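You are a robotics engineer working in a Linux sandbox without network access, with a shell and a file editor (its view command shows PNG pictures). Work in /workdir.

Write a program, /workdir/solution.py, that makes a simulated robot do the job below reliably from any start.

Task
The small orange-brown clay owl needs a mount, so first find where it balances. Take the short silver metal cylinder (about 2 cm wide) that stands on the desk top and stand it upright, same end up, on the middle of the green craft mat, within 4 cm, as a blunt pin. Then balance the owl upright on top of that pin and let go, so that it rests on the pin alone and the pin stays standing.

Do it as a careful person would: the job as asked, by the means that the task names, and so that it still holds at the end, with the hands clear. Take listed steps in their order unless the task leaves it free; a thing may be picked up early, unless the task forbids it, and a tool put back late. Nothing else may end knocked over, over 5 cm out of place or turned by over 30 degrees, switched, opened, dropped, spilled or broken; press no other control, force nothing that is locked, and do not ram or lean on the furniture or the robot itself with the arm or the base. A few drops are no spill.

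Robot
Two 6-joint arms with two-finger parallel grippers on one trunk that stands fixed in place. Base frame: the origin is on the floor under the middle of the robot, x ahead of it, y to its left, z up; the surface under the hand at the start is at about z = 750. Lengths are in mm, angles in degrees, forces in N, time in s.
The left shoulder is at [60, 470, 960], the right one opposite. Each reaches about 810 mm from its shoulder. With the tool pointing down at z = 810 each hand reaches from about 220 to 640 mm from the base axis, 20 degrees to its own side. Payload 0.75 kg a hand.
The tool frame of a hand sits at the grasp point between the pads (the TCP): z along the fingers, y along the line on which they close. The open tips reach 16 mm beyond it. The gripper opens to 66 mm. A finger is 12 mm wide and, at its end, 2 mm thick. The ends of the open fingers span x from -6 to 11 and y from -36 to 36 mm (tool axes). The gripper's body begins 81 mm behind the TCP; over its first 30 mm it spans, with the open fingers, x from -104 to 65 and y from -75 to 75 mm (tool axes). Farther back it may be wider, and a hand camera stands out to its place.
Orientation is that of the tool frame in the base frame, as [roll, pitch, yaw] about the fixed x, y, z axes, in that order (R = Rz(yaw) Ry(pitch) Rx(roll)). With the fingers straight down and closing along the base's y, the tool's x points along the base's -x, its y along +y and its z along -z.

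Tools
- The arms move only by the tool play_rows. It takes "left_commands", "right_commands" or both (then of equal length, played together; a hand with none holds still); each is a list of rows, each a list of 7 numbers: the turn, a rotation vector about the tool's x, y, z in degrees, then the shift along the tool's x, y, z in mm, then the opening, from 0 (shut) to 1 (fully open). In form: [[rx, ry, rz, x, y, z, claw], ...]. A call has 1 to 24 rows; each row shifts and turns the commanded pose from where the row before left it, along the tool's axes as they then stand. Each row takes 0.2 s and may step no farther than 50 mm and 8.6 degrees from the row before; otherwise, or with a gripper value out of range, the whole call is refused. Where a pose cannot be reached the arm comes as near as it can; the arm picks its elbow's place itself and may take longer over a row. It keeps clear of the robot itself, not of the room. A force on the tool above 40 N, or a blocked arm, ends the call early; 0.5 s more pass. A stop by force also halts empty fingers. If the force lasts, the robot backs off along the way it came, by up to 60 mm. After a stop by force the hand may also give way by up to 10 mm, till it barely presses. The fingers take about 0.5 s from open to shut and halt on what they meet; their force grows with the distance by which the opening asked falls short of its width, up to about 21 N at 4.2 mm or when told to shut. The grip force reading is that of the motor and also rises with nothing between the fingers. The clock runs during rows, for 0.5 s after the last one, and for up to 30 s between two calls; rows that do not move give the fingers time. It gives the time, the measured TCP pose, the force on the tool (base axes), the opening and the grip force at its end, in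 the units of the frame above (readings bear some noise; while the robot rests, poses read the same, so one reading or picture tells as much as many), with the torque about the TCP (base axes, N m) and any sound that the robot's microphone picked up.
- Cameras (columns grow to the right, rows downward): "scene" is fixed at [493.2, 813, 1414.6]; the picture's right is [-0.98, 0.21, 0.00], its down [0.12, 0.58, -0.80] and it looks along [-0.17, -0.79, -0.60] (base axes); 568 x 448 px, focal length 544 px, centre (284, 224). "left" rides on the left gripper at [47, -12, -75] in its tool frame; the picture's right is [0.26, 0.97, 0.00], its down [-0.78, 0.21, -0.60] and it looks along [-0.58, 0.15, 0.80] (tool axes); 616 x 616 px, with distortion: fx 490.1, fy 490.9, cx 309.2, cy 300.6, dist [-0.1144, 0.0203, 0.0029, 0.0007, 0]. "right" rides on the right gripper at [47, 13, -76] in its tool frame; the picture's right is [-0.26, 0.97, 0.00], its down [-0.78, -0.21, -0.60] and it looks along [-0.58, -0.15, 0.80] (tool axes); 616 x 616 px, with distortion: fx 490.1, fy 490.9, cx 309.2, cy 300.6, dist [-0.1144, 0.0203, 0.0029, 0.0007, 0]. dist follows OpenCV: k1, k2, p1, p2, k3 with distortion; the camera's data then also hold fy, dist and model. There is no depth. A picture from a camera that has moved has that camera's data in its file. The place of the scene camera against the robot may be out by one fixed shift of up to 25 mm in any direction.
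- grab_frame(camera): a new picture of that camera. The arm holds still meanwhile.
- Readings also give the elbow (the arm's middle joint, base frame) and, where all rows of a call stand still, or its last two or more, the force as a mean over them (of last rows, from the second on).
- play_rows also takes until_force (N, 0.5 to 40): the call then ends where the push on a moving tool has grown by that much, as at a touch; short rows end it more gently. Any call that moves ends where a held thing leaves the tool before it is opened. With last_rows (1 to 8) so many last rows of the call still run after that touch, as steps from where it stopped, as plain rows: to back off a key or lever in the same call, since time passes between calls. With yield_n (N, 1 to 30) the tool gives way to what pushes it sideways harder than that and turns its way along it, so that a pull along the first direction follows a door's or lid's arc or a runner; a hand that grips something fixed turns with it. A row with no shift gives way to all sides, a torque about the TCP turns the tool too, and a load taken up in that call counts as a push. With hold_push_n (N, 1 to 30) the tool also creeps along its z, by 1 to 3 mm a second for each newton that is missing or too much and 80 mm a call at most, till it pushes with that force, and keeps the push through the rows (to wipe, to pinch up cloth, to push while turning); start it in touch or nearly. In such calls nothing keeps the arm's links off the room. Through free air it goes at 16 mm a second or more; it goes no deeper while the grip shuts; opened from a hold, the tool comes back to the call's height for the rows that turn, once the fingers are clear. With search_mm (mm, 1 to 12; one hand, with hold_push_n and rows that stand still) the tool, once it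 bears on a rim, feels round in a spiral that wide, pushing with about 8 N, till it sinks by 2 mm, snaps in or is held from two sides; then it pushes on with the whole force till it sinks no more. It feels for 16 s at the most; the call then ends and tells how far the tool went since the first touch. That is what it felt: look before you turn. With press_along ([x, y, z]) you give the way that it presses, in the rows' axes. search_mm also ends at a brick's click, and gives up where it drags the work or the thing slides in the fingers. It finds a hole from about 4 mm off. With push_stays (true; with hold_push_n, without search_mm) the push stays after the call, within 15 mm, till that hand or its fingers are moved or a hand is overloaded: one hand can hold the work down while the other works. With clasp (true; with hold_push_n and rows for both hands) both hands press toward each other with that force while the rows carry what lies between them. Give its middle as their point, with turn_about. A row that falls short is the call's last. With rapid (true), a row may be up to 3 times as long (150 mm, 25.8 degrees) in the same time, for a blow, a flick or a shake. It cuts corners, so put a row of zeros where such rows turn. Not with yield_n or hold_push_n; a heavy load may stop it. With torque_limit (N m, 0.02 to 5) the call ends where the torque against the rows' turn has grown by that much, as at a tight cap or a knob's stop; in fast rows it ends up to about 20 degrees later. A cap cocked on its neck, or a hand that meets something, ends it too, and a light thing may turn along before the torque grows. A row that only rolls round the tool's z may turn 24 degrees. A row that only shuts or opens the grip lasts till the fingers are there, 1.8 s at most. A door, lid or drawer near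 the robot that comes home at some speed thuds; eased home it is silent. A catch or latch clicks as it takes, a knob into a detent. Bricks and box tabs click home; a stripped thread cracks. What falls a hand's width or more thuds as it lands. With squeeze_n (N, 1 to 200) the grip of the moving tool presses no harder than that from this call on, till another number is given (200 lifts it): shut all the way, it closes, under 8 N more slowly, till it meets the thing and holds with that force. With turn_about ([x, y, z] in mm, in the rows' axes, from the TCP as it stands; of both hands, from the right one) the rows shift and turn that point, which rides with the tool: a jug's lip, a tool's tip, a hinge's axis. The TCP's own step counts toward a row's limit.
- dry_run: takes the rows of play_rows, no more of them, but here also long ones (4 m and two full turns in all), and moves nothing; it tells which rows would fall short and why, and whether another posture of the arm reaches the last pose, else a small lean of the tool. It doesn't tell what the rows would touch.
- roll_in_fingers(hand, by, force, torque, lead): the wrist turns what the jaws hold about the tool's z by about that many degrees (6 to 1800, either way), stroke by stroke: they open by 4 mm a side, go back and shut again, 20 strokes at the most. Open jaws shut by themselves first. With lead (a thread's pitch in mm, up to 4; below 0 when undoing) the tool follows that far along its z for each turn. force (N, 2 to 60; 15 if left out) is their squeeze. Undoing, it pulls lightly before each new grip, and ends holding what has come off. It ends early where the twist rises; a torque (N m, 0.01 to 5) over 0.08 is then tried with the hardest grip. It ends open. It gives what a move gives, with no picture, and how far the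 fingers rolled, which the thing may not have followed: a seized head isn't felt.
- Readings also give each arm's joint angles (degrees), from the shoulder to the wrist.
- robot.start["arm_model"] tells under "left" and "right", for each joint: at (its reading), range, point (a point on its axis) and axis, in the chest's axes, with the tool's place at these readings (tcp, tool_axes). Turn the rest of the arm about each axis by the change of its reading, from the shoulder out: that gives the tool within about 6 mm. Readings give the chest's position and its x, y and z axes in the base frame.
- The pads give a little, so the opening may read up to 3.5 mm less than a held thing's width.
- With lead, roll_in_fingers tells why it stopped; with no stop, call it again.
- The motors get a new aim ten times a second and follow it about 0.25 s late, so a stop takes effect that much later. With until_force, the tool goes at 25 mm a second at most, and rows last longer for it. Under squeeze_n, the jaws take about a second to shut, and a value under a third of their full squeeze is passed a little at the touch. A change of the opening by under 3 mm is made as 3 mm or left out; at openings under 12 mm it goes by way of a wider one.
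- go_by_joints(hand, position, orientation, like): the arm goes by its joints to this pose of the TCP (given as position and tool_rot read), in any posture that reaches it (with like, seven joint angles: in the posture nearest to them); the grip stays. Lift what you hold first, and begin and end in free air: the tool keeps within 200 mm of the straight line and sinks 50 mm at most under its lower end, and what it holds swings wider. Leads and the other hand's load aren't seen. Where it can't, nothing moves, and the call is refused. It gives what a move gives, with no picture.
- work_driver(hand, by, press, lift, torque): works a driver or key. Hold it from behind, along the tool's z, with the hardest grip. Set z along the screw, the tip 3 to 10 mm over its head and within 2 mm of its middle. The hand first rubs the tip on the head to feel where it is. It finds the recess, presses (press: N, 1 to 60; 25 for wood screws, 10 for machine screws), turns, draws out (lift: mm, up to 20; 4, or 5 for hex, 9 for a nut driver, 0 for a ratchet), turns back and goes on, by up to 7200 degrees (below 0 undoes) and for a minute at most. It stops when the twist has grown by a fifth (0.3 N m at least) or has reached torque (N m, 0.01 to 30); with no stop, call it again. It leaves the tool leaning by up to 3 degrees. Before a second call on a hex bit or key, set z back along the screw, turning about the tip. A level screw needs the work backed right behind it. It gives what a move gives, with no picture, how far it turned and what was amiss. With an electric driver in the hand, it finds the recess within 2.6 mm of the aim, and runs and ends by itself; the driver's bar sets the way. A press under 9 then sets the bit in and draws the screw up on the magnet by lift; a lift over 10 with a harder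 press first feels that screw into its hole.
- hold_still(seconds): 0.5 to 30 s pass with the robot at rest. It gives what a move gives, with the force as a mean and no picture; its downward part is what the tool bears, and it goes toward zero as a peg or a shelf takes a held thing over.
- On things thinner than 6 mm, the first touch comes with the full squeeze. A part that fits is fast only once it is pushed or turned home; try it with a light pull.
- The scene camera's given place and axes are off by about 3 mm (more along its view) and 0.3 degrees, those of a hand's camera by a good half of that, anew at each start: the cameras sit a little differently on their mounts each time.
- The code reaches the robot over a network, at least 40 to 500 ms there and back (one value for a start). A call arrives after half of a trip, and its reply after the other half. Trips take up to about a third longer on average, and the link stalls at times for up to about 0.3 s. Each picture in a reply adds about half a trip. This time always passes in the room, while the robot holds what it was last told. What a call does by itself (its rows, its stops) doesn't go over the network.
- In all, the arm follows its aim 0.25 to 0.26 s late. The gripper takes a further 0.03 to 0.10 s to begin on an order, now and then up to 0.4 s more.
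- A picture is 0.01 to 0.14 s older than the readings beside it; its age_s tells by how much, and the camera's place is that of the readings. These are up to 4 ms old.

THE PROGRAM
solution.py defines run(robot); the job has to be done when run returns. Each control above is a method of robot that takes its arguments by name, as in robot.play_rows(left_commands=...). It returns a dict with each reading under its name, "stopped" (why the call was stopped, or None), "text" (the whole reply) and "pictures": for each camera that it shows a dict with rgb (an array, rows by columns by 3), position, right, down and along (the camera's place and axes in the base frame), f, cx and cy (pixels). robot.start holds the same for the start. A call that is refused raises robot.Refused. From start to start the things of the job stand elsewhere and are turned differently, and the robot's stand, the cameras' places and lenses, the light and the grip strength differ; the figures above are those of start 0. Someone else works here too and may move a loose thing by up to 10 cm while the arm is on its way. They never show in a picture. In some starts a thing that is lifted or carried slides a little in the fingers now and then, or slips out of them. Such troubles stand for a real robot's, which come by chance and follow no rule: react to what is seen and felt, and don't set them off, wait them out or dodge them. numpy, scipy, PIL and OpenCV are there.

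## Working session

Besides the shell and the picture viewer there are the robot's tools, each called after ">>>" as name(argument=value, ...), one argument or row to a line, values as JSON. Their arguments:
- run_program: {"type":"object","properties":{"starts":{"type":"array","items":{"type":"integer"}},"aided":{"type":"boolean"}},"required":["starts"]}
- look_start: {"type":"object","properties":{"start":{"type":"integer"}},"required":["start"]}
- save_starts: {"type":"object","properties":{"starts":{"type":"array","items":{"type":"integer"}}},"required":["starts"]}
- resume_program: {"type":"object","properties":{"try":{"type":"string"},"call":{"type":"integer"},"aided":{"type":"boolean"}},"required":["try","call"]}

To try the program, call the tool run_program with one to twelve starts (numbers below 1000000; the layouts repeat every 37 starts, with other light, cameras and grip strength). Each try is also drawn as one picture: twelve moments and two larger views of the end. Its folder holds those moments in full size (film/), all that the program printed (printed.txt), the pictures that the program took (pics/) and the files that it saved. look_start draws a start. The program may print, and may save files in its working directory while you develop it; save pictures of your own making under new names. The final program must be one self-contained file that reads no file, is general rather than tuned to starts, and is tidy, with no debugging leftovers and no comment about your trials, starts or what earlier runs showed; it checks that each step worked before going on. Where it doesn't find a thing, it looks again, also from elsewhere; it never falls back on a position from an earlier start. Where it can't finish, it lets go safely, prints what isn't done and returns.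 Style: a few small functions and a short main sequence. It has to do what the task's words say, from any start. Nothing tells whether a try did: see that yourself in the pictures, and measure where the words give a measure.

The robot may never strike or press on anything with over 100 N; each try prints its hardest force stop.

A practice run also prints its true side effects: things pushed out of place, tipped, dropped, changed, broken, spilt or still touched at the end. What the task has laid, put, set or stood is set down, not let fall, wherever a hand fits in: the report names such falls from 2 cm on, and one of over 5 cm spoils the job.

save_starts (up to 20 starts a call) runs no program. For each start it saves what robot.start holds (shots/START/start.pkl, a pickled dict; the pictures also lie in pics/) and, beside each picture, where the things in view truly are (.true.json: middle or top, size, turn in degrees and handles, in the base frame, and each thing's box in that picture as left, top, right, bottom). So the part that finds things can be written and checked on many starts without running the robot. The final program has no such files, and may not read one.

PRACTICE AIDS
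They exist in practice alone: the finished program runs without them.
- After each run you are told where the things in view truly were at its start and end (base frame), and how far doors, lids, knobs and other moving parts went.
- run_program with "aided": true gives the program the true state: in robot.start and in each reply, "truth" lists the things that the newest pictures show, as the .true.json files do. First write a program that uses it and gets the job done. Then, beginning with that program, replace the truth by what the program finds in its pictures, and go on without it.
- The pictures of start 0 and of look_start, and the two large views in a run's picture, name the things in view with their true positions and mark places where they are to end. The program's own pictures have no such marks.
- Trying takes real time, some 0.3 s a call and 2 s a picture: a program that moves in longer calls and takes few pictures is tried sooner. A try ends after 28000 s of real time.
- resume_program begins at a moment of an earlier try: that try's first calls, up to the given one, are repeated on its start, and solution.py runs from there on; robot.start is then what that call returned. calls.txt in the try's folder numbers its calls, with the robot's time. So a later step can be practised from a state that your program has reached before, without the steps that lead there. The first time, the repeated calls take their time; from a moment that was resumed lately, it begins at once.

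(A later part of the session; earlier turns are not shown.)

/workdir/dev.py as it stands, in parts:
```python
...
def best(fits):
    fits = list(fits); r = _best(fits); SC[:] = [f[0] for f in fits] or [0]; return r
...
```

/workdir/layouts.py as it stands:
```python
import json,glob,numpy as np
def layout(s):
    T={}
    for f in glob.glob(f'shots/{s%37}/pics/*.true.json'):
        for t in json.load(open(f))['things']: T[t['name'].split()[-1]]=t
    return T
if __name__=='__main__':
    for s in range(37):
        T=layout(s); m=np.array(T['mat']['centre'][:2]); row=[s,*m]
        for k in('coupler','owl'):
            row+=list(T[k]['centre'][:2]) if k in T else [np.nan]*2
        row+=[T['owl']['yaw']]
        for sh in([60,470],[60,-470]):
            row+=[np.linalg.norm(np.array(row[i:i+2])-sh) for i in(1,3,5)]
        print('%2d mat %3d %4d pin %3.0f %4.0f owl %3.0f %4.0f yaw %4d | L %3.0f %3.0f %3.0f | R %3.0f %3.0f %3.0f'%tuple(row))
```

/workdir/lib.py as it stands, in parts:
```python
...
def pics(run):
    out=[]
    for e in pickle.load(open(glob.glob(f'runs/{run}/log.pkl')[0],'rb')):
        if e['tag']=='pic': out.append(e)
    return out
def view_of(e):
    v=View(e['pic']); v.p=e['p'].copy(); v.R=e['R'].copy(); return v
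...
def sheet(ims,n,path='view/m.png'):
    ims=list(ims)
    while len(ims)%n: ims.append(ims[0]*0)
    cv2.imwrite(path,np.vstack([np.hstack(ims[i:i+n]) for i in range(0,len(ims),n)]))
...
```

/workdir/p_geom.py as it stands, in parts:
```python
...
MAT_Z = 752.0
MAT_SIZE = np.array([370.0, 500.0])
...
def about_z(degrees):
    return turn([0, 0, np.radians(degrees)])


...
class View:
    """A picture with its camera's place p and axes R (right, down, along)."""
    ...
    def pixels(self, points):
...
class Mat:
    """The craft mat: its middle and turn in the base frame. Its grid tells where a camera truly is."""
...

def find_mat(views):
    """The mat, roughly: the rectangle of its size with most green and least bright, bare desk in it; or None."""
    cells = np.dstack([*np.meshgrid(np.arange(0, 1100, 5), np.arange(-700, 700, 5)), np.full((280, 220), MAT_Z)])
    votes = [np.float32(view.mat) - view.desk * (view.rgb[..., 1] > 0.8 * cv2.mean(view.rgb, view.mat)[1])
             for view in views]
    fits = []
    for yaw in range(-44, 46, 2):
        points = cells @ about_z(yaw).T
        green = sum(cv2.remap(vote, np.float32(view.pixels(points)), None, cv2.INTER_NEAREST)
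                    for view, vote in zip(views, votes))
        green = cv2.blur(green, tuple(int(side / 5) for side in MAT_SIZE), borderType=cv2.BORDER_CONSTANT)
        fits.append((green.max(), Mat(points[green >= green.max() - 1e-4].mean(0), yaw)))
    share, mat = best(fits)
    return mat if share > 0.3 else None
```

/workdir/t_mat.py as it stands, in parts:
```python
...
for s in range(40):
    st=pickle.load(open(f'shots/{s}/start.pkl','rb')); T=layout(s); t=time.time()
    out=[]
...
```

```bash
cd /workdir && cat p_see.py; cat dev.py lib.py mk.sh sm.sh
```

```text
# ---------------------------------------------------------------- finding the owl

def circle(n):
    angles = 2 * np.pi * np.arange(n) / n
    return np.c_[np.cos(angles), np.sin(angles), np.zeros(n)]


def loft(*sections):
    """Corners of a convex body through level ellipses: x, y, z of the middle and the two half axes."""
    return np.vstack([circle(20) * [a, b, 0] + [x, y, z] for x, y, z, a, b in sections])


# The owl's shape about the middle of its foot: wing, eye and ear; belly and head.
OWL_PAIRS = [loft((16.5, 1, 6, 1.9, 2.7), (16.1, 1, 19.8, 5.5, 8.5), (16.1, 1, 33.4, 3.7, 5.2)),
             loft(*[(7.4, -13.8, z, a, 1.2) for z, a in ((39.5, 2.5), (42.7, 5.8), (47.7, 5.8), (50.9, 2.5))]),
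             loft((8.2, 0, 46, 5.5, 5.5), (10.7, 0, 63.9, 0.3, 0.3))]
OWL_PARTS = [loft((0, 0, 0, 13.2, 11.2), (0, 0, 12, 19.3, 16.4), (0, 0, 27.8, 18.3, 15.7), (0, 0, 36.5, 14.7, 12.4)),
             loft((0, 0, 36.5, 14.7, 12.4), (0, 0, 46.3, 16.3, 14), (0, 0, 55.9, 10.6, 9.6)),
             *OWL_PAIRS, *[part * [-1, 1, 1] for part in OWL_PAIRS]]
OWL_MIDDLE = 28 * UP
DIRECTIONS = circle(72)[:, :2].T
STANDING = np.array([50, 50, 1, 0.003, 0.003, 5])      # how far a thing may be from a guess, in mm and radians
LYING = np.array([50, 50, 2, 0.08, 5, 0.5])
HELD = np.array([5, 5, 12, 0.2, 0.2, 0.3])
SLIDING = np.array([2, 2, 20])


def clay_outlines(view):
    """The outlines of the clay-coloured patches: column, row, and a weight that is low beside dark things,
    since these may be fingers in front."""
    r, g, b = cv2.split(cv2.GaussianBlur(view.rgb, (0, 0), 0.8) + 4)
    cast = np.median(np.r_[(r / g)[view.desk > 0], 1.05])
    clay = ((r > 1.55 * cast * g) & (g - b > 0.08 * (r - b))).astype(np.uint8)
    clay = cv2.morphologyEx(clay, cv2.MORPH_OPEN, np.ones((3, 3), np.uint8))
    around = np.where(cv2.dilate(clay, np.ones((5, 5), np.uint8)), 0, np.maximum(r, g))
    weight = np.where(cv2.dilate((around > 60) | view.mat, np.ones((9, 9))), 1, 0.35)
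    outlines = [c[:, 0] for c in cv2.findContours(clay, cv2.RETR_LIST, cv2.CHAIN_APPROX_NONE)[0] if len(c) > 40]
    return [np.c_[c, weight[c[:, 1], c[:, 0]] * view.inside(c)] for c in outlines]


def owl_reach(view, foot, R):
    """How far each part of an owl in this pose reaches in each direction of the picture."""
    return np.array([(view.pixels(foot + part @ R.T) @ DIRECTIONS).max(0) for part in OWL_PARTS])


def owl_gaps(view, outline, foot, R):
    """How far the outline's points lie outside an owl in this pose, in units of the error to be expected."""
    gaps = ((outline[:, :2] @ DIRECTIONS)[:, None] - owl_reach(view, foot, R)).max(2).min(1) + 0.5
    return gaps / (0.7 + 0.25 * view.f / np.linalg.norm(foot + OWL_MIDDLE - view.p))


def fit_owl(sights, foot, R, play):
    """Fit the owl to pairs of view and outline. Gives the share of its rim that the views show, and the owl."""
    def pose(x):
        axes = R @ turn(x[3:])
        return foot + x[:3] + (R - axes) @ OWL_MIDDLE, axes

    def misses(x, scale):
        return np.concatenate([scale * np.arctan(owl_gaps(view, outline, *pose(x)) / scale) * outline[:, 2] / 2
                               for view, outline in thinned] + [x / play])

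    thinned, x = [(view, outline[::len(outline) // 200 + 1]) for view, outline in sights], np.zeros(6)
    for scale in 12, 4, 1.2:
        x = least_squares(misses, x, args=[scale], x_scale=[1] * 3 + [0.05] * 3, ftol=1e-3).x
    shares = [(abs(owl_gaps(view, outline, *pose(x))) < 2).sum() / (2 * np.pi * owl_reach(view, *pose(x)).max(0).mean())
              for view, outline in sights]
    return np.mean(shares), Thing(OWL, *pose(x))


def find_owl(view, near, reach):
    """The owl that stands, or else lies, within reach of near and about as high, or None."""
    fits = []
    for tip, height, play in (0, 28, STANDING), (1, 15, LYING), (-1, 17, LYING):
        for outline in clay_outlines(view):
            middle = view.on_level(outline[:, :2].mean(0), near[2] + height)[0]
            size = np.sqrt(cv2.contourArea(np.float32(outline[:, :2]))) * np.linalg.norm(middle - view.p) / view.f
            if 26 < size < 75 and np.linalg.norm((middle - near)[:2]) < reach + 15:
                for yaw in range(0, 360, 60):
                    R = about_z(yaw) @ turn([tip * np.pi / 2, 0, 0])
                    share, owl = fit_owl([(view, outline)], middle - R @ OWL_MIDDLE, R, play)
                    if abs(centre(owl)[2] - middle[2]) < 10 and abs(lean(owl) - 90 * abs(tip)) < 18:
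                        fits.append((share - 0.1 * abs(tip), owl))
        if best(fits)[0] > 0.75 and not tip:
            break
    share, owl = best(fits)
    return owl if share > 0.5 else None


def track_owl(views, *guesses):
    """How well an owl that is held about as one of these guesses fits the views, and that owl."""
    sights = [(view, np.vstack(clay_outlines(view) + [np.zeros((0, 3))])) for view in views]
    return best(fit_owl([(view, outline[owl_gaps(view, outline, foot, R) < 15]) for view, outline in sights],
                        foot, R, HELD) for _, foot, R in guesses)


# ---------------------------------------------------------------- finding the cylinder

PIN_RINGS = np.array([2.8, 5.4, 8.3, 10.7])[:, None, None] * circle(24)    # either side of the bore's and the top's rim


def pin_scores(view, colours, feet):
    """How much the top of a cylinder at each place looks right: an even grey ring round a dark bore."""
    pixels = view.pixels(feet[:, None, None] + PIN.height * UP + PIN_RINGS)
    seen = np.stack([sample(channel, pixels) for channel in colours], -1)
    face = np.median(seen[:, 1:3], axis=(1, 2))
    bore = np.clip(seen[:, 1, :, 0] - seen[:, 0, :, 0], -0.2, 0.5).mean(1)
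    rim = np.minimum(np.linalg.norm(seen[:, 2] - seen[:, 3], axis=-1), 0.35).mean(1)
    uneven = np.linalg.norm(seen[:, 1:3] - face[:, None, None], axis=-1).mean((1, 2))
    tint = np.maximum(np.linalg.norm(face[:, 1:], axis=1) - 0.45, 0)
    return (bore + 2 * rim - 1.5 * uneven - tint) * view.inside(pixels).all((1, 2))


def find_pin(view, near, reach, play=STANDING):
    """The upright cylinder within reach of near, or None. Along the line of sight, it is as near as play allows."""
    def placed(feet):
        sights, off = (feet + PIN.height * UP - view.p) / play[:3], (feet - near) / play[:3]
        return feet - play[:3] * sights * ((sights * off).sum(1) / (sights ** 2).sum(1))[:, None]

    r, g, b = np.log(cv2.split(cv2.GaussianBlur(view.rgb, (0, 0), 0.7) + 10))
    colours = r, 2.5 * (r - g), 2.5 * (b - g)
    steps = np.arange(-reach - 10.0, reach + 10)
    level = near + np.dstack([*np.meshgrid(steps, steps), np.zeros((len(steps),) * 2)])
    flat = cv2.remap(r, view.pixels(level + PIN.height * UP).astype(np.float32), None, cv2.INTER_LINEAR)
    flat = cv2.GaussianBlur(flat, (0, 0), 1.0)
    bore = np.min([np.roll(flat, step, (0, 1)) for step in np.int32(np.round(6.5 * circle(12)[:, :2]))], axis=0) - flat
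    peaks = bore == cv2.dilate(bore, np.ones((9, 9)))
    feet = placed(level[peaks][np.argsort(-bore[peaks])[:40]])
    around, fits = np.array(list(product((-1, 0, 1), (-1, 0, 1), [0]))), []
    for foot in [near, *feet[np.argsort(-pin_scores(view, colours, feet))[:4]]]:
        for step in 1, 1, 1, 1, 1, 0.6, 0.6, 0.3, 0.3, 0.15, 0.15:
            tries = placed(foot + step * around)
            scores = pin_scores(view, colours, tries)
            foot = tries[scores.argmax()]
        fits.append((scores.max() + 0.2 * (np.linalg.norm(foot - near) < 4), foot))
    score, foot = best(fits)
    return Thing(PIN, foot, np.eye(3)) if score > 0.5 else None


# ---------------------------------------------------------------- development only
import pickle
LOG = []; SPY = []; SC = []
np.set_printoptions(suppress=True, precision=1, linewidth=200)
def say(*a): LOG.append(dict(tag='say', text=' '.join(str(x) for x in a)))
class Trouble(Exception):
    def __init__(s, t): super().__init__(t); say('TROUBLE', t)
_best = best
def best(fits):
    fits = list(fits); r = _best(fits); SC[:] = [f[0] for f in fits] or [0]; return r
_go = Arm.go
def go(arm, *poses, **k):
    _go(arm, *poses, **k); pose = poses[-1]
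    say('   %5.1f %s go'%(arm.reading['t'],arm.hand[0]), pose[0], 'err', arm.pose()[0]-pose[0], 'F', arm.reading[arm.hand+'_contact_force'], 'w', arm.width())
Arm.go = go
_plan = plan
def plan(*a):
    route = _plan(*a); hd = lambda R: round(np.degrees(np.arctan2(R[1,2], R[0,2])))
    if route is None: say('plan none')
    else: say('plan', a[1].kind.name, a[1].foot, route.arm.hand, 'tilt', round(np.degrees(np.arccos(-route.approach[0][1][2,2]))), 'heading', hd(route.approach[0][1]), hd(route.carry[-1][1]), 'via', route.carry[1][0]-route.carry[0][0])
    return route
_pr = plan_righting
def plan_righting(*a):
    r = _pr(*a); f = lambda R: (round(bearing(np.cross(R[:, 1], UP))), round(np.degrees(np.arcsin(-R[2, 0]))))
    say('plan righting', a[1].foot, round(bearing(a[1].axes[:, 2])), r.arm.hand, f(r.carry[0][1]), f(r.carry[-1][1]), r.carry[-1][0] - r.carry[0][0]); return r
_agree = agree
def agree(*a):
    _agree(*a); say('  agree', np.array(SC[:2]) * 10, 'others', round(10 * max(SC[2:]), 1))
_check = Grasp.check
def check(g, *views):
    view = views[-1]; o = view.truth.get('owl' if g.kind is OWL else 'coupler'); h = 28.5 if g.kind is OWL else 12.5
    try: return _check(g, *views)
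    finally:
        thing = g.thing()
        say('  held', g.kind.name, 'w', g.arm.width(), 'slid', thing.foot - g.thing(g.first_seat).foot, 'foot z %.1f lean %.0f' % (thing.foot[2] - 752, lean(thing)), 'sc %.2f' % max(SC), o and ('err', thing.foot + thing.axes[:, 2] * h - view.offset - o['centre'], o['tilt']))
        if len(views) > 1:
            o = SPY[0].truth.get('owl', {}); c = SPY[0].truth.get('coupler', {})
            say('  owl-pin lean', np.degrees(thing.axes[:2,2]), '| true', np.array(o.get('centre', 0))-c.get('centre', 0)-[0,0,41], o.get('tilt'))
Grasp.check = check
class Spy:
    def __init__(s, robot): s.robot = robot; s.start = robot.start; s.Refused = robot.Refused; s.truth = {}; s.note(robot.start); s.n = 0
    def note(s, r):
        s.now = {t['name'].split()[-1]: t for t in r.get('truth', []) if t['name'] in ('clay owl', 'shaft coupler', 'green craft mat')}
        s.truth.update(s.now)
    def __getattr__(s, k):
        f = getattr(s.robot, k)
        def g(**a):
            r = f(**a)
            if r.get('stopped') or 'sound' in r.get('text', '') or 'heard' in r.get('text', ''): say('!!', k, r['text'][:60], r.get('stopped'), [l for l in r['text'].split('\n') if 'sound' in l or 'heard' in l])
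            return r
        return g
    def grab_frame(s, camera):
        r = s.robot.grab_frame(camera=camera); s.note(r); s.last = r
        return r
_fix = Mat.fix
def fix(self, view): view.on_grid = _fix(self, view); return view.on_grid
Mat.fix = fix
_look = Arm.look
def look(self, mat):
    v = _look(self, mat); r = self.robot
    LOG.append(dict(tag='pic', h=self.hand, pic=r.last['pictures'][self.hand], p=v.p.copy(), R=v.R.copy(), grid=v.on_grid, truth=dict(r.now), tool=self.pose(), width=self.width(), t=self.reading['t'], mat=mat.middle, yaw=mat.yaw, reading={k: x for k, x in self.reading.items() if k != 'pictures'}))
    v.offset = np.r_[(mat.middle - r.truth['mat']['centre'])[:2], 0] if 'mat' in r.truth else 0; v.truth = dict(r.now)
    say('look', r.n, self.hand[0], 'grid' if v.on_grid else 'nogrid', self.zero_errors, self.shift - v.offset, {k: (t['centre'], t.get('tilt')) for k, t in r.now.items() if k != 'mat'}); r.n += 1
    return v
Arm.look = look
_find = find
def find(kind, view, near, reach):
    t = _find(kind, view, near, reach); o = view.truth.get('owl' if kind is OWL else 'coupler')
    say('  find', kind.name, '%.2f' % max(SC), None if t is None else (t.foot if o is None else ('err', t.foot + t.axes[:, 2] * (28.5 if kind is OWL else 12.5) - view.offset - o['centre'])))
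    return t
_run = run
def run(robot):
    robot=Spy(robot); SPY.append(robot)
    try: _run(robot)
    finally:
        pickle.dump(LOG,open('log.pkl','wb')); open('say.txt','w').write('\n'.join(e['text'] for e in LOG if e['tag']=='say')+'\n')
import pickle,glob,sys,time
for _f in ('p_geom.py','p_arm.py','p_see.py'):
    try: exec(open(_f).read())
    except FileNotFoundError: pass
np.set_printoptions(suppress=True,precision=1,linewidth=200)
def pics(run):
    out=[]
    for e in pickle.load(open(glob.glob(f'runs/{run}/log.pkl')[0],'rb')):
        if e['tag']=='pic': out.append(e)
    return out
def view_of(e):
    v=View(e['pic']); v.p=e['p'].copy(); v.R=e['R'].copy(); return v
def crop(v,centre,half,size=300,img=None):
    u=v.pixels(np.array(centre,float)); s=half*v.f/np.linalg.norm(np.array(centre)-v.p)
    k=size/2/s; M=np.array([[-k,0,size/2+k*u[0]],[0,-k,size/2+k*u[1]]])
    return cv2.warpAffine(v.rgb.astype(np.uint8)[:,:,::-1] if img is None else img,M,(size,size),flags=cv2.INTER_LINEAR),M
def sheet(ims,n,path='view/m.png'):
    ims=list(ims)
    while len(ims)%n: ims.append(ims[0]*0)
    cv2.imwrite(path,np.vstack([np.hstack(ims[i:i+n]) for i in range(0,len(ims),n)]))
def truth_of(e,key):
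    t=e['truth'].get(key); m=e['truth'].get('mat')
    if t is None: return None
    off=np.r_[(e['mat']-m['centre'])[:2],0] if m else 0
    return np.array(t['centre'])+off-[0,0,12.5 if key=='coupler' else 28.5]
cat p_geom.py p_arm.py p_see.py p_task.py dev.py > solution.py && python3 -c "import ast;ast.parse(open('solution.py').read())"
#!/bin/sh
for d in runs/$1_start*; do echo "== $d $(grep -c '^look' $d/say.txt) looks"; grep -E '^plan none|TROUBLE|!!|agree' $d/say.txt | cut -c1-${2:-130}; grep owl-pin $d/say.txt | tail -1; done
```

```bash
cd /workdir && cat > t_49.py <<'EOF'
exec(open('lib.py').read())
P=pics('030_start49')
ims=[]
for e in P[:6]:
    im=e['pic']['rgb'][:,:,::-1].copy()
    ims.append(im)
    print(e['h'], e['mat'], e['yaw'], e['truth'].get('mat',{}).get('centre'), e['tool'][0])
sheet(ims,3)
EOF
python3 t_49.py; ls runs/030_start49 runs/030_start49/pics | head -40
```

```text
left [517.5 132.8 752. ] -44 [545.0, 22.0, 751.0] [282.7 442.  996.2]
right [517.5 132.8 752. ] -44 [545.0, 22.0, 751.0] [ 280.7 -182.3  996.5]
left [517.5 132.8 752. ] -44 [545.0, 22.0, 751.0] [318.8 123.  879.1]
left [517.5 132.8 752. ] -44 [545.0, 22.0, 751.0] [312.8 128.5 818.9]
left [517.5 132.8 752. ] -44 [545.0, 22.0, 751.0] [277.8 115.3 786.2]
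left [529.6 145.4 752. ] -44 [545.0, 22.0, 751.0] [ 294.2  453.9 1001.1]
runs/030_start49:
calls.txt
film
film.png
log.pkl
pics
printed.txt
say.txt
solution.py

runs/030_start49/pics:
000_left.json
000_left.png
000_right.json
000_right.png
000_scene.json
000_scene.png
003_scene.json
003_scene.png
005_left.json
005_left.png
009_right.json
009_right.png
013_left.json
013_left.png
016_left.json
016_left.png
019_left.json
019_left.png
030_scene.json
030_scene.png
032_left.json
032_left.png
036_right.json
036_right.png
040_left.json
040_left.png
043_right.json
043_right.png
047_left.json
```

View /workdir/view/m.png

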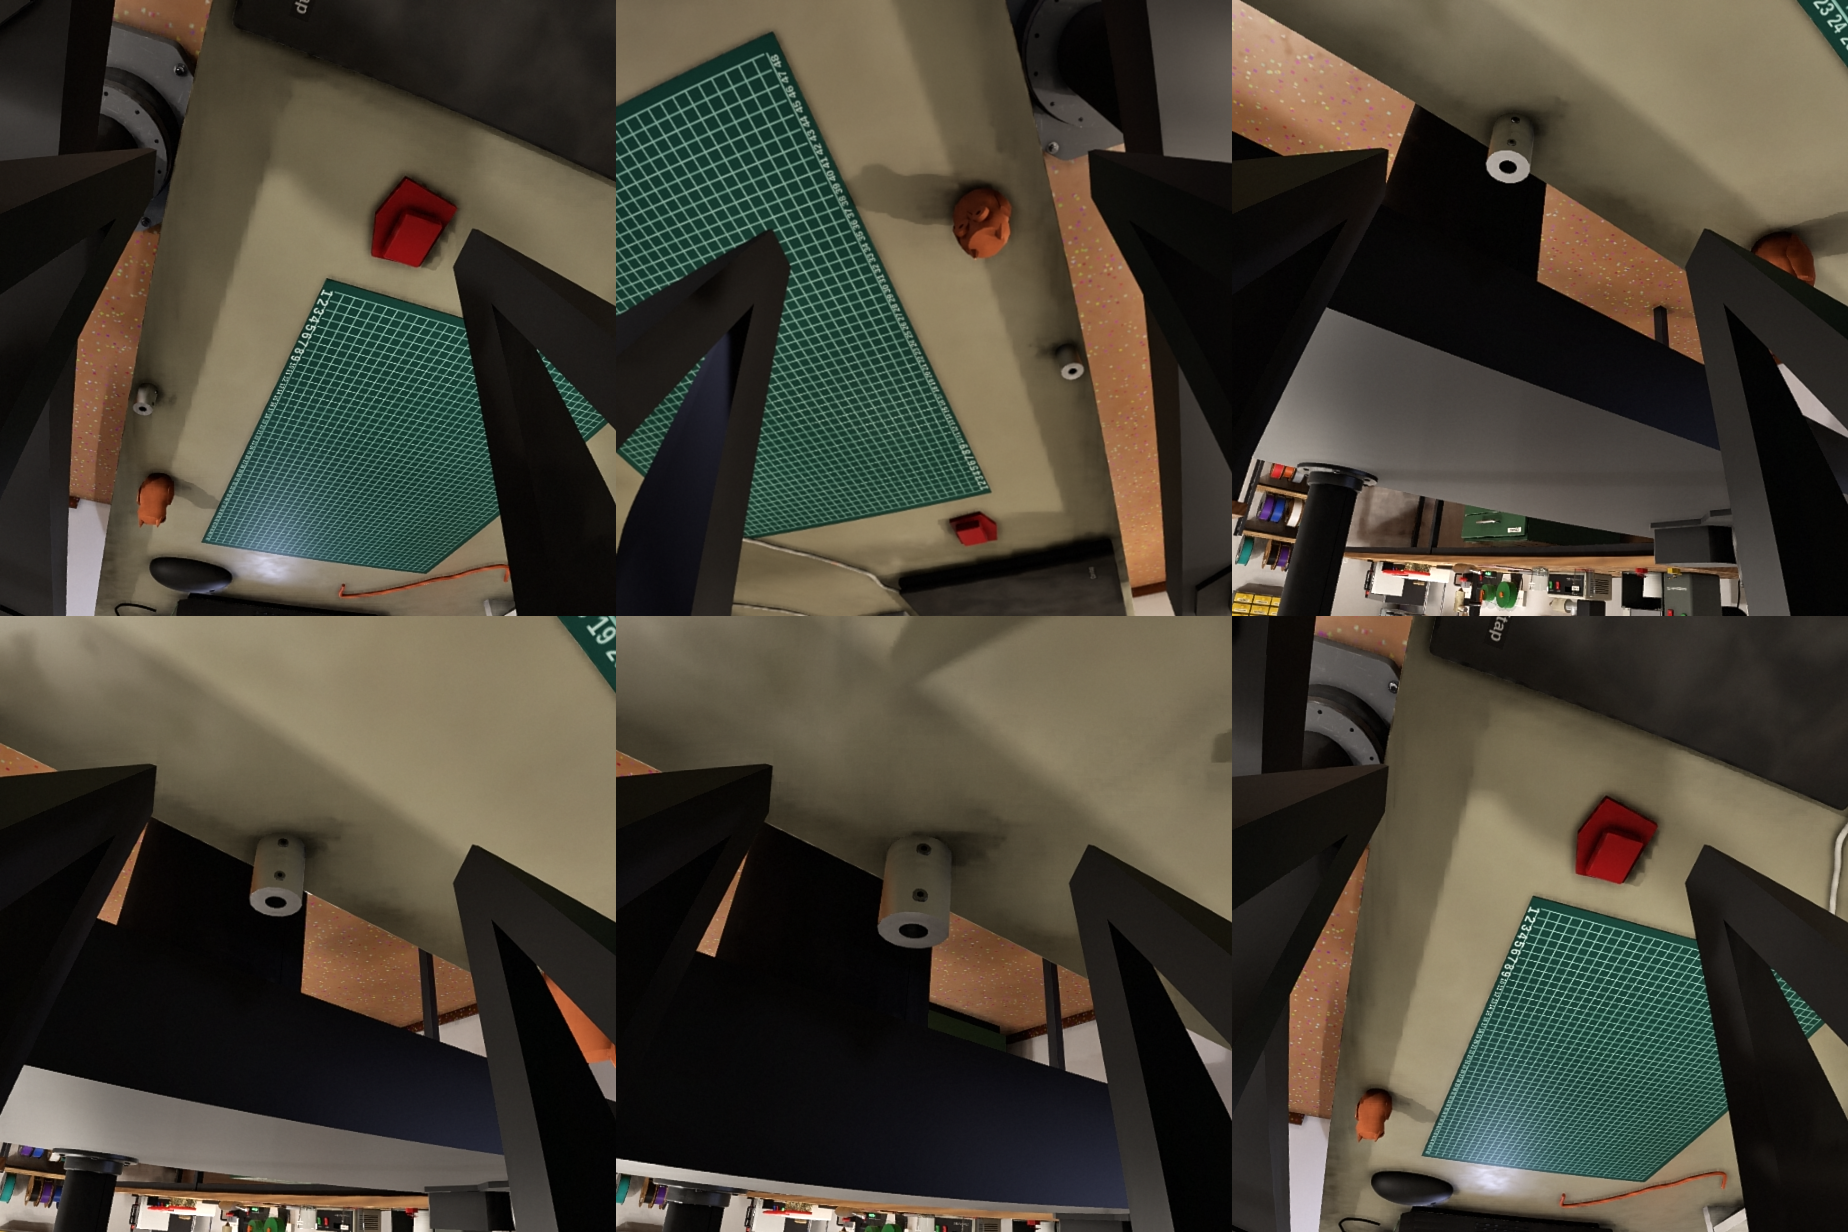

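```bash
cd /workdir && cat > t_49b.py <<'EOF'
exec(open('lib.py').read())
import json
from PIL import Image
def load(path):
    d=json.load(open(path+'.json')); d['rgb']=np.array(Image.open(path+'.png').convert('RGB')); return d
ims=[]
for n in ('000','003'):
    d=load(f'runs/030_start49/pics/{n}_scene'); v=View(d)
    m=find_mat([v]); print(m and (m.middle,m.yaw))
    im=d['rgb'][:,:,::-1].copy(); ims.append(im)
    o=im.copy(); o[v.mat>0]=(0,255,0); o[(v.desk>0)&(v.rgb[...,1]>0.8*cv2.mean(v.rgb,v.mat)[1])]//=2; ims.append(o)
    for p in [(545,22),(500,-150),(600,100),(450,150),(650,-150)]:
        u=v.pixels(np.array([*p,752.])).astype(int); print(p,cv2.GaussianBlur(v.rgb,(0,0),1.0)[u[1],u[0]])
sheet(ims,2)
EOF
python3 t_49b.py
```

```text
(array([517.5, 132.8, 752. ]), -44)
(545, 22) [47.2 81.3 68.9]
(500, -150) [138.6 143.3 128.7]
(600, 100) [40.6 72.3 60.8]
(450, 150) [ 69.1 101.7  86.7]
(650, -150) [144.  138.2 120.2]
(array([517.5, 132.8, 752. ]), -44)
(545, 22) [45.1 78.3 65.6]
(500, -150) [137.5 142.9 127.4]
(600, 100) [42.4 75.6 62.8]
(450, 150) [ 67.1 100.2  86.9]
(650, -150) [145.4 140.  121.8]
```

View /workdir/view/m.png

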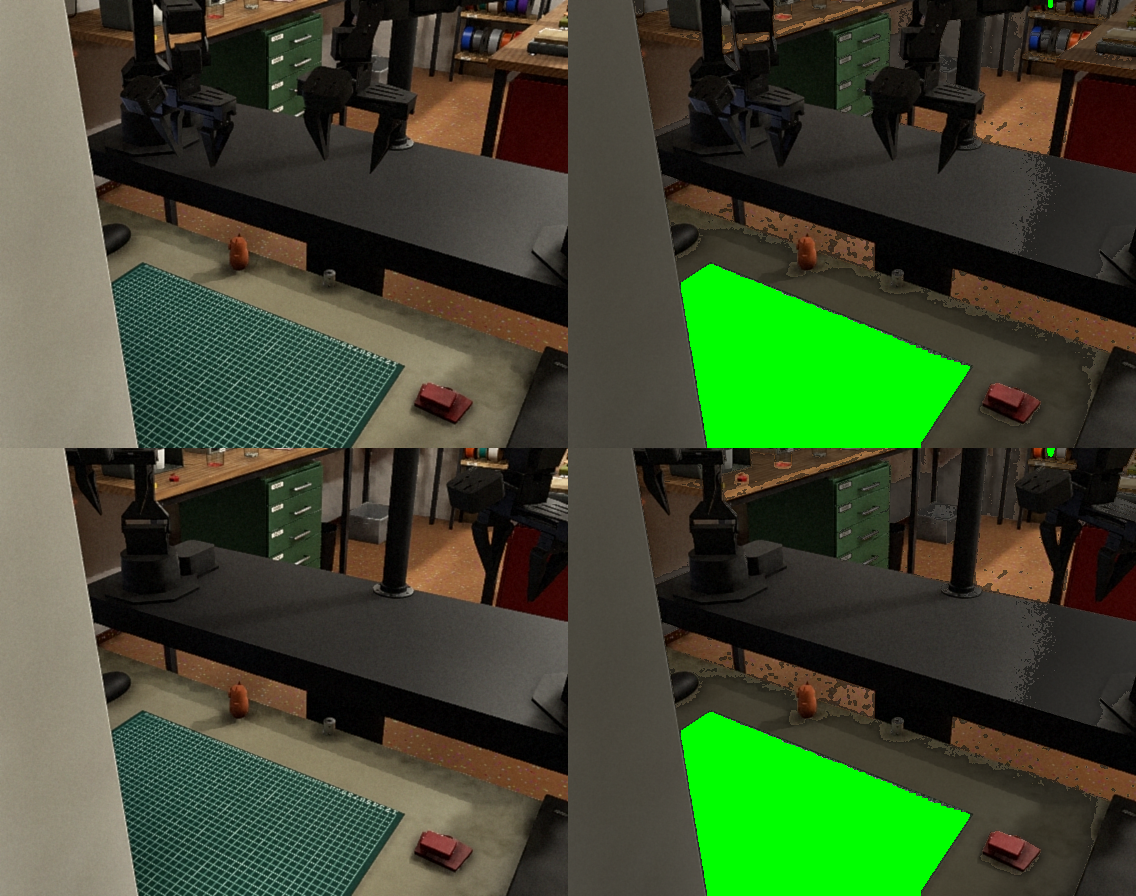

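```bash
cd /workdir && ls shots | tr '\n' ' '; ls shots/0 shots/0/pics; cat t_mat2.py; ls runs | wc -l; du -sh runs; df -h . | tail -1
```

```text
0 1 10 11 12 13 14 15 16 17 18 19 2 20 21 22 23 24 25 26 27 28 29 3 30 31 32 33 34 35 36 37 38 39 4 5 6 7 8 9 shots/0:
pics
start.pkl

shots/0/pics:
000_left.json
000_left.png
000_left.true.json
000_right.json
000_right.png
000_right.true.json
000_scene.json
000_scene.png
000_scene.true.json
from lib import *
from layouts import layout
import json
from PIL import Image
def load(path):
    d=json.load(open(path[:-4]+'.json')); d['rgb']=np.array(Image.open(path).convert('RGB')); return d
def fm(views,mode):
    cells = np.dstack([*np.meshgrid(np.arange(0, 1100, 5), np.arange(-700, 700, 5)), np.full((280, 220), MAT_Z)])
    best, size = (0, None), tuple(int(v) for v in MAT_SIZE / 5)
    ims=[]
    for view in views:
        g=view.rgb[...,1]
        ims.append(np.float32([view.mat-1.0*view.desk, view.mat-0.3*view.desk, view.mat-1.0*view.desk*(g>0.8*np.median(g[view.mat>0]))][mode]))
    for yaw in range(-8, 9, 1):
        points, green = cells @ about_z(yaw).T, 0
        for view,im in zip(views,ims):
            pixels = view.pixels(points).astype(np.float32)
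            green += cv2.remap(im, pixels, None, cv2.INTER_NEAREST)
        green = cv2.blur(green, size, borderType=cv2.BORDER_CONSTANT)
        if green.max() > best[0]:
            best = green.max(), Mat(points[green >= green.max() - 1e-4].mean(0), yaw)
    return best
for d in sorted(glob.glob('runs/02[2345]_start*')):
    s=int(d.split('start')[1]); T=layout(s); fs=sorted(glob.glob(d+'/pics/*_scene.png'))
    for f in fs[1],fs[-1]:
        v=View(load(f)); o=''
        for mode in range(3):
            sc,m=fm([v],mode); o+=' | %.2f %s %d'%(sc,m.middle[:2]-T['mat']['centre'][:2],m.yaw)
        L=grid_lines(v); y=None
        if L is not None:
            y=min(np.arange(-45,45,0.5),key=lambda y:np.minimum(abs(slants(*L,[0,0,-np.radians(y)])).min(1),0.12).mean())
        print(f[5:].replace('pics/',''),o,'lines',L and len(L[0]),y)
51
4.5G	runs
/dev/vda        252G  6.1G   76G   8% /
```

>>> save_starts(
  starts=[200,201,202,203,204,205,206,207,208,209,210,211,212,213,214,215,216,217,218,219],
)

```text
shots/200: start.pkl, pics/000_scene.true.json, pics/000_right.true.json, pics/000_left.true.json
shots/201: start.pkl, pics/000_scene.true.json, pics/000_right.true.json, pics/000_left.true.json
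shots/202: start.pkl, pics/000_scene.true.json, pics/000_right.true.json, pics/000_left.true.json
shots/203: start.pkl, pics/000_scene.true.json, pics/000_right.true.json, pics/000_left.true.json
shots/204: start.pkl, pics/000_scene.true.json, pics/000_right.true.json, pics/000_left.true.json
shots/205: start.pkl, pics/000_scene.true.json, pics/000_right.true.json, pics/000_left.true.json
shots/206: start.pkl, pics/000_scene.true.json, pics/000_right.true.json, pics/000_left.true.json
shots/207: start.pkl, pics/000_scene.true.json, pics/000_right.true.json, pics/000_left.true.json
shots/208: start.pkl, pics/000_scene.true.json, pics/000_right.true.json, pics/000_left.true.json
shots/209: start.pkl, pics/000_scene.true.json, pics/000_right.true.json, pics/000_left.true.json
shots/210: start.pkl, pics/000_scene.true.json, pics/000_right.true.json, pics/000_left.true.json
shots/211: start.pkl, pics/000_scene.true.json, pics/000_right.true.json, pics/000_left.true.json
shots/212: start.pkl, pics/000_scene.true.json, pics/000_right.true.json, pics/000_left.true.json
shots/213: start.pkl, pics/000_scene.true.json, pics/000_right.true.json, pics/000_left.true.json
shots/214: start.pkl, pics/000_scene.true.json, pics/000_right.true.json, pics/000_left.true.json
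shots/215: start.pkl, pics/000_scene.true.json, pics/000_right.true.json, pics/000_left.true.json
shots/216: start.pkl, pics/000_scene.true.json, pics/000_right.true.json, pics/000_left.true.json
shots/217: start.pkl, pics/000_scene.true.json, pics/000_right.true.json, pics/000_left.true.json
shots/218: start.pkl, pics/000_scene.true.json, pics/000_right.true.json, pics/000_left.true.json
shots/219: start.pkl, pics/000_scene.true.json, pics/000_right.true.json, pics/000_left.true.json
```

>>> save_starts(
  starts=[220,221,222,223,224,225,226,227,228,229,230,231,232,233,234,235,236,237,238,239],
)

```text
shots/220: start.pkl, pics/000_scene.true.json, pics/000_right.true.json, pics/000_left.true.json
shots/221: start.pkl, pics/000_scene.true.json, pics/000_right.true.json, pics/000_left.true.json
shots/222: start.pkl, pics/000_scene.true.json, pics/000_right.true.json, pics/000_left.true.json
shots/223: start.pkl, pics/000_scene.true.json, pics/000_right.true.json, pics/000_left.true.json
shots/224: start.pkl, pics/000_scene.true.json, pics/000_right.true.json, pics/000_left.true.json
shots/225: start.pkl, pics/000_scene.true.json, pics/000_right.true.json, pics/000_left.true.json
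shots/226: start.pkl, pics/000_scene.true.json, pics/000_right.true.json, pics/000_left.true.json
shots/227: start.pkl, pics/000_scene.true.json, pics/000_right.true.json, pics/000_left.true.json
shots/228: start.pkl, pics/000_scene.true.json, pics/000_right.true.json, pics/000_left.true.json
shots/229: start.pkl, pics/000_scene.true.json, pics/000_right.true.json, pics/000_left.true.json
shots/230: start.pkl, pics/000_scene.true.json, pics/000_right.true.json, pics/000_left.true.json
shots/231: start.pkl, pics/000_scene.true.json, pics/000_right.true.json, pics/000_left.true.json
shots/232: start.pkl, pics/000_scene.true.json, pics/000_right.true.json, pics/000_left.true.json
shots/233: start.pkl, pics/000_scene.true.json, pics/000_right.true.json, pics/000_left.true.json
shots/234: start.pkl, pics/000_scene.true.json, pics/000_right.true.json, pics/000_left.true.json
shots/235: start.pkl, pics/000_scene.true.json, pics/000_right.true.json, pics/000_left.true.json
shots/236: start.pkl, pics/000_scene.true.json, pics/000_right.true.json, pics/000_left.true.json
shots/237: start.pkl, pics/000_scene.true.json, pics/000_right.true.json, pics/000_left.true.json
shots/238: start.pkl, pics/000_scene.true.json, pics/000_right.true.json, pics/000_left.true.json
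shots/239: start.pkl, pics/000_scene.true.json, pics/000_right.true.json, pics/000_left.true.json
```

>>> save_starts(
  starts=[240,241,242,243,244,245,246,247,248,249,250,251,252,253,254,255,256,257,258,259],
)

```text
shots/240: start.pkl, pics/000_scene.true.json, pics/000_right.true.json, pics/000_left.true.json
shots/241: start.pkl, pics/000_scene.true.json, pics/000_right.true.json, pics/000_left.true.json
shots/242: start.pkl, pics/000_scene.true.json, pics/000_right.true.json, pics/000_left.true.json
shots/243: start.pkl, pics/000_scene.true.json, pics/000_right.true.json, pics/000_left.true.json
shots/244: start.pkl, pics/000_scene.true.json, pics/000_right.true.json, pics/000_left.true.json
shots/245: start.pkl, pics/000_scene.true.json, pics/000_right.true.json, pics/000_left.true.json
shots/246: start.pkl, pics/000_scene.true.json, pics/000_right.true.json, pics/000_left.true.json
shots/247: start.pkl, pics/000_scene.true.json, pics/000_right.true.json, pics/000_left.true.json
shots/248: start.pkl, pics/000_scene.true.json, pics/000_right.true.json, pics/000_left.true.json
shots/249: start.pkl, pics/000_scene.true.json, pics/000_right.true.json, pics/000_left.true.json
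shots/250: start.pkl, pics/000_scene.true.json, pics/000_right.true.json, pics/000_left.true.json
shots/251: start.pkl, pics/000_scene.true.json, pics/000_right.true.json, pics/000_left.true.json
shots/252: start.pkl, pics/000_scene.true.json, pics/000_right.true.json, pics/000_left.true.json
shots/253: start.pkl, pics/000_scene.true.json, pics/000_right.true.json, pics/000_left.true.json
shots/254: start.pkl, pics/000_scene.true.json, pics/000_right.true.json, pics/000_left.true.json
shots/255: start.pkl, pics/000_scene.true.json, pics/000_right.true.json, pics/000_left.true.json
shots/256: start.pkl, pics/000_scene.true.json, pics/000_right.true.json, pics/000_left.true.json
shots/257: start.pkl, pics/000_scene.true.json, pics/000_right.true.json, pics/000_left.true.json
shots/258: start.pkl, pics/000_scene.true.json, pics/000_right.true.json, pics/000_left.true.json
shots/259: start.pkl, pics/000_scene.true.json, pics/000_right.true.json, pics/000_left.true.json
```

>>> save_starts(
  starts=[49,260,261,262,263,264,265,266,267,268,269,270,271,272,273,274,275,276,277,278],
)

```text
shots/49: start.pkl, pics/000_scene.true.json, pics/000_right.true.json, pics/000_left.true.json
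shots/260: start.pkl, pics/000_scene.true.json, pics/000_right.true.json, pics/000_left.true.json
shots/261: start.pkl, pics/000_scene.true.json, pics/000_right.true.json, pics/000_left.true.json
shots/262: start.pkl, pics/000_scene.true.json, pics/000_right.true.json, pics/000_left.true.json
shots/263: start.pkl, pics/000_scene.true.json, pics/000_right.true.json, pics/000_left.true.json
shots/264: start.pkl, pics/000_scene.true.json, pics/000_right.true.json, pics/000_left.true.json
shots/265: start.pkl, pics/000_scene.true.json, pics/000_right.true.json, pics/000_left.true.json
shots/266: start.pkl, pics/000_scene.true.json, pics/000_right.true.json, pics/000_left.true.json
shots/267: start.pkl, pics/000_scene.true.json, pics/000_right.true.json, pics/000_left.true.json
shots/268: start.pkl, pics/000_scene.true.json, pics/000_right.true.json, pics/000_left.true.json
shots/269: start.pkl, pics/000_scene.true.json, pics/000_right.true.json, pics/000_left.true.json
shots/270: start.pkl, pics/000_scene.true.json, pics/000_right.true.json, pics/000_left.true.json
shots/271: start.pkl, pics/000_scene.true.json, pics/000_right.true.json, pics/000_left.true.json
shots/272: start.pkl, pics/000_scene.true.json, pics/000_right.true.json, pics/000_left.true.json
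shots/273: start.pkl, pics/000_scene.true.json, pics/000_right.true.json, pics/000_left.true.json
shots/274: start.pkl, pics/000_scene.true.json, pics/000_right.true.json, pics/000_left.true.json
shots/275: start.pkl, pics/000_scene.true.json, pics/000_right.true.json, pics/000_left.true.json
shots/276: start.pkl, pics/000_scene.true.json, pics/000_right.true.json, pics/000_left.true.json
shots/277: start.pkl, pics/000_scene.true.json, pics/000_right.true.json, pics/000_left.true.json
shots/278: start.pkl, pics/000_scene.true.json, pics/000_right.true.json, pics/000_left.true.json
```

```bash
cd /workdir && cat layouts.py; cat > t_mat3.py <<'EOF'
from lib import *
from layouts import layout
import os
def fm(views,mode):
    cells = np.dstack([*np.meshgrid(np.arange(0, 1100, 5), np.arange(-700, 700, 5)), np.full((280, 220), MAT_Z)])
    if mode==0: votes = [np.float32(view.mat) - view.desk * (view.rgb[..., 1] > 0.8 * cv2.mean(view.rgb, view.mat)[1]) for view in views]
    if mode==1: votes = [np.float32(view.mat) - view.desk * cv2.dilate(view.mat, np.ones((21, 21))) for view in views]
    if mode==2: votes = [np.float32(view.mat) - view.desk * cv2.dilate(view.mat, np.ones((21, 21))) * (view.rgb[..., 1] > 0.8 * cv2.mean(view.rgb, view.mat)[1]) for view in views]
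    fits = []
    for yaw in range(-44, 46, 2):
        points = cells @ about_z(yaw).T
        green = sum(cv2.remap(vote, np.float32(view.pixels(points)), None, cv2.INTER_NEAREST)
                    for view, vote in zip(views, votes))
        green = cv2.blur(green, tuple(int(side / 5) for side in MAT_SIZE), borderType=cv2.BORDER_CONSTANT)
        fits.append((green.max(), Mat(points[green >= green.max() - 1e-4].mean(0), yaw)))
    return best(fits)
if __name__=='__main__':
  ims=[]
  for s in sorted(int(x) for x in os.listdir('shots')):
    S=pickle.load(open(f'shots/{s}/start.pkl','rb')); v=View(S['pictures']['scene']); T=layout(s%37); o='';bad=False
    for mode in range(3):
        sc,m=fm([v],mode); e=m.middle[:2]-T['mat']['centre'][:2]; o+=' | %.2f %s %d'%(sc,e,m.yaw); bad|=abs(e).max()>28 or m.yaw!=0
    if bad:
        print(s,o); im=S['pictures']['scene']['rgb'][:,:,::-1].copy(); im[cv2.morphologyEx(v.mat,cv2.MORPH_GRADIENT,np.ones((2,2)))>0]=(0,0,255); cv2.putText(im,str(s),(10,30),0,1,(0,255,255),2); ims.append(cv2.resize(im,(380,300)))
  sheet(ims,4)
EOF
sleep 1; echo
```

```text
import json,glob,numpy as np
def layout(s):
    T={}
    for f in glob.glob(f'shots/{s%37}/pics/*.true.json'):
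        for t in json.load(open(f))['things']: T[t['name'].split()[-1]]=t
    return T
if __name__=='__main__':
    for s in range(37):
        T=layout(s); m=np.array(T['mat']['centre'][:2]); row=[s,*m]
        for k in('coupler','owl'):
            row+=list(T[k]['centre'][:2]) if k in T else [np.nan]*2
        row+=[T['owl']['yaw']]
        for sh in([60,470],[60,-470]):
            row+=[np.linalg.norm(np.array(row[i:i+2])-sh) for i in(1,3,5)]
        print('%2d mat %3d %4d pin %3.0f %4.0f owl %3.0f %4.0f yaw %4d | L %3.0f %3.0f %3.0f | R %3.0f %3.0f %3.0f'%tuple(row))
```

```bash
cd /workdir && time python3 t_mat3.py
```

```text
18  | 0.95 [ 0. 33.] 0 | 0.95 [ 0. 33.] 0 | 0.95 [ 0. 33.] 0
49  | 0.35 [-27.5 110.8] -44 | 0.54 [-5. -2.] 0 | 0.54 [-5. -2.] 0
205  | 0.72 [ 0. 13.] 0 | 0.69 [-64.5  13.3] -4 | 0.73 [0. 8.] 0
247  | 0.89 [ 5. 33.] 0 | 0.89 [ 5. 33.] 0 | 0.89 [ 5. 33.] 0
256  | 0.34 [-175.7    0. ] -6 | 0.51 [-20. -12.] 0 | 0.51 [-20. -12.] 0
257  | 0.32 [-136.7   61.6] -44 | 0.46 [-15. -12.] 0 | 0.46 [-15.  -7.] 0
264  | 0.90 [-12.6   9.9] 2 | 0.92 [-10.  13.] 0 | 0.92 [-10.   8.] 0
real	0m52.639s
user	0m42.205s
sys	0m7.662s
```

View /workdir/view/m.png

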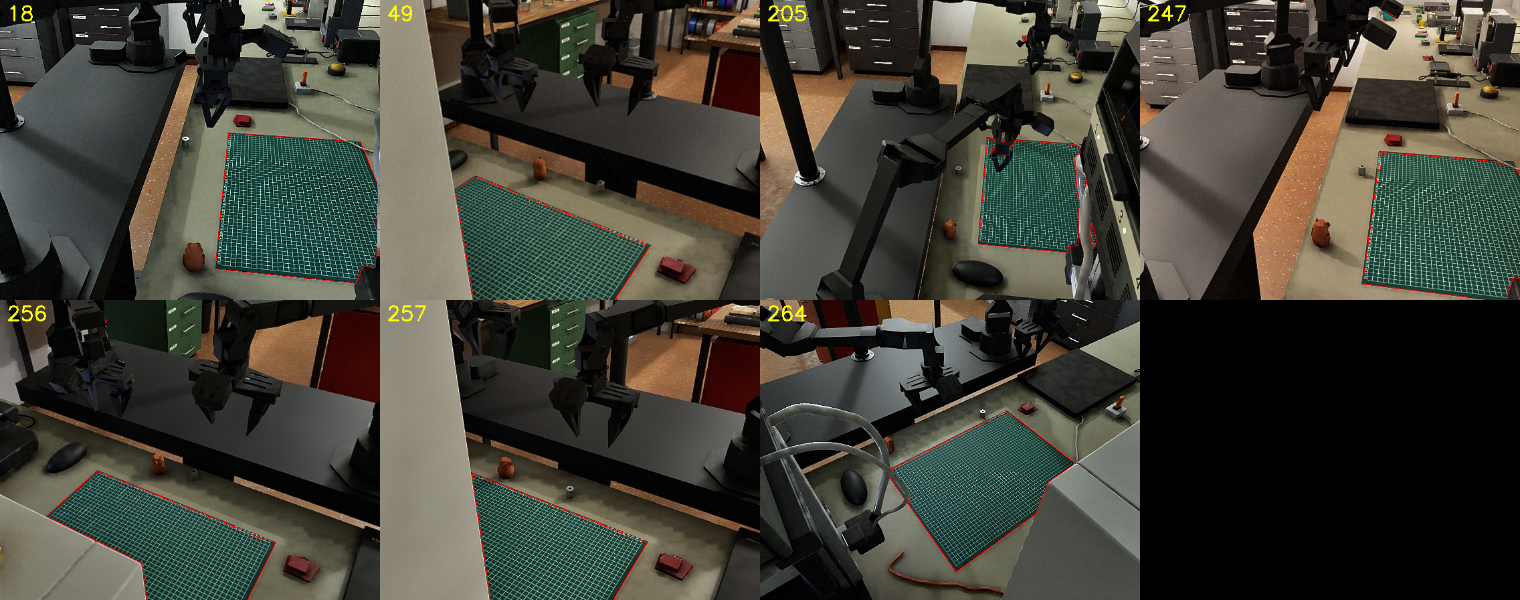

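```bash
cd /workdir && python3 - <<'EOF'
s=open('p_geom.py').read()
old=s[s.index('def find_mat(views):'):s.index('    fits = []\n    for yaw in range(-44')]
new='''def find_mat(views):
    """The mat, roughly: the rectangle of its size that holds most of the green and least of the bright, bare desk
    that borders on it; or None."""
    cells = np.dstack([*np.meshgrid(np.arange(0, 1100, 5), np.arange(-700, 700, 5)), np.full((280, 220), MAT_Z)])
    votes = []
    for view in views:
        bright = view.rgb[..., 1] > 0.8 * cv2.mean(view.rgb, view.mat)[1]
        votes.append(np.float32(view.mat) - view.desk * bright * cv2.dilate(view.mat, np.ones((21, 21))))
'''
s=s.replace(old,new); open('p_geom.py','w').write(s)
EOF
cat > t_mat4.py <<'EOF'
from lib import *
from t_mat3 import fm
for d in sorted(glob.glob('runs/02[3456]_start*')+glob.glob('runs/030_start*')):
    P=pics(d[5:]); o=[]
    for a,b in zip(P,P[1:]):
        if a['h']=='left' and b['h']=='right' and a['tool'][0][2]>980 and b['tool'][0][2]>980:
            sc,m=fm([view_of(a),view_of(b)],2); o.append('%.2f %s %d%s'%(sc,(m.middle-a['mat'])[:2].round().astype(int),m.yaw,'' if a['grid'] and b['grid'] else ' NOGRID'))
            if len(o)==3: break
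    print(d[5:],' | '.join(o))
EOF
time python3 t_mat4.py
```

```text
023_start11 1.25 [5 5] 0 | 1.25 [5 5] 0 | 1.25 [5 5] 0
023_start13 1.28 [5 5] 0 | 1.24 [5 5] 0 | 1.22 [5 5] 0
023_start15 1.38 [5 5] 0 | 1.34 [5 5] 0 | 1.33 [5 5] 0
023_start17 1.22 [5 5] 0 | 1.29 [5 5] 0 | 1.29 [5 0] 0
023_start4 1.32 [5 5] 0 | 1.25 [5 5] 0 | 1.18 [5 5] 0
023_start8 1.30 [5 5] 0 | 1.30 [5 5] 0 | 1.24 [5 0] 0
024_start18 1.23 [5 5] 0 | 1.28 [5 5] 0 | 1.22 [5 5] 0
024_start19 1.29 [5 5] 0 | 1.31 [5 5] 0 | 1.32 [5 5] 0
024_start20 1.45 [5 5] 0 | 1.32 [5 5] 0 | 1.31 [5 5] 0
024_start21 1.35 [5 5] 0 | 1.29 [5 5] 0 | 1.22 [5 5] 0
024_start23 1.26 [5 5] 0 | 1.28 [5 2] 0 | 1.28 [5 5] 0
024_start24 1.28 [5 5] 0 | 1.32 [5 5] 0 | 1.32 [5 0] 0
025_start22 1.32 [5 5] 0 | 1.33 [5 0] 0 | 1.32 [5 5] 0
025_start25 1.30 [5 0] 0 | 1.27 [5 5] 0 | 1.21 [5 5] 0
025_start26 1.47 [5 5] 0 | 1.32 [5 5] 0 | 1.31 [5 5] 0
025_start27 1.35 [5 5] 0 | 1.26 [5 5] 0 | 1.20 [5 5] 0
025_start28 1.29 [5 0] 0 | 1.33 [5 5] 0 | 1.29 [5 0] 0
025_start29 1.38 [5 5] 0 | 1.26 [5 5] 0 | 1.26 [5 0] 0
025_start30 1.29 [5 5] 2
025_start31 1.39 [5 2] 0 | 1.33 [5 5] 0 | 1.27 [5 5] 0
026_start30 1.30 [5 5] 0 | 1.24 [5 5] 0 | 1.22 [5 5] 0
026_start32 1.19 [5 5] 0 | 1.28 [5 5] 0 | 1.29 [5 5] 0
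026_start33 1.29 [5 5] 0 | 1.31 [5 5] 0 | 1.30 [5 5] 0
026_start34 1.26 [5 5] 0 | 1.30 [5 5] 0 | 1.21 [5 5] 0
026_start35 1.19 [5 5] 0 | 1.29 [5 5] 0 | 1.27 [5 5] 0
026_start36 1.31 [5 0] 0 | 1.26 [5 5] 0 | 1.19 [5 0] 0
030_start37 1.30 [5 5] 0 | 1.25 [5 5] 0 | 1.25 [5 5] 0
030_start38 1.14 [5 0] 0 | 1.18 [5 0] 0 | 1.13 [5 5] 0
030_start39 1.33 [5 2] 0 | 1.29 [5 5] 0 | 1.22 [5 5] 0
030_start40 1.40 [5 0] 0 | 1.34 [5 5] 0 | 1.25 [5 5] 0
030_start42 1.39 [5 5] 0 | 1.31 [5 2] 0 | 1.30 [5 5] 0
030_start43 1.25 [5 5] 0 | 1.29 [5 0] 0 | 1.24 [5 5] 0
030_start44 1.29 [5 0] 0 | 1.29 [5 5] 0 | 1.22 [5 5] 0
030_start46 1.22 [5 5] 0 | 1.25 [5 5] 0 | 1.24 [5 5] 0
030_start47 1.27 [5 0] 0 | 1.30 [5 0] 0 | 1.31 [5 5] 0
030_start49 1.00 [ -1 -96] -2 NOGRID | 1.04 [ -16 -111] -4 NOGRID | 0.87 [ -1 -42] -4 NOGRID
030_start51 1.26 [5 5] 0 | 1.29 [5 5] 0 | 1.23 [5 5] 0
030_start53 1.25 [5 0] 0 | 1.31 [5 5] 0 | 1.26 [5 2] 0
real	0m26.332s
user	0m22.907s
sys	0m1.699s
```

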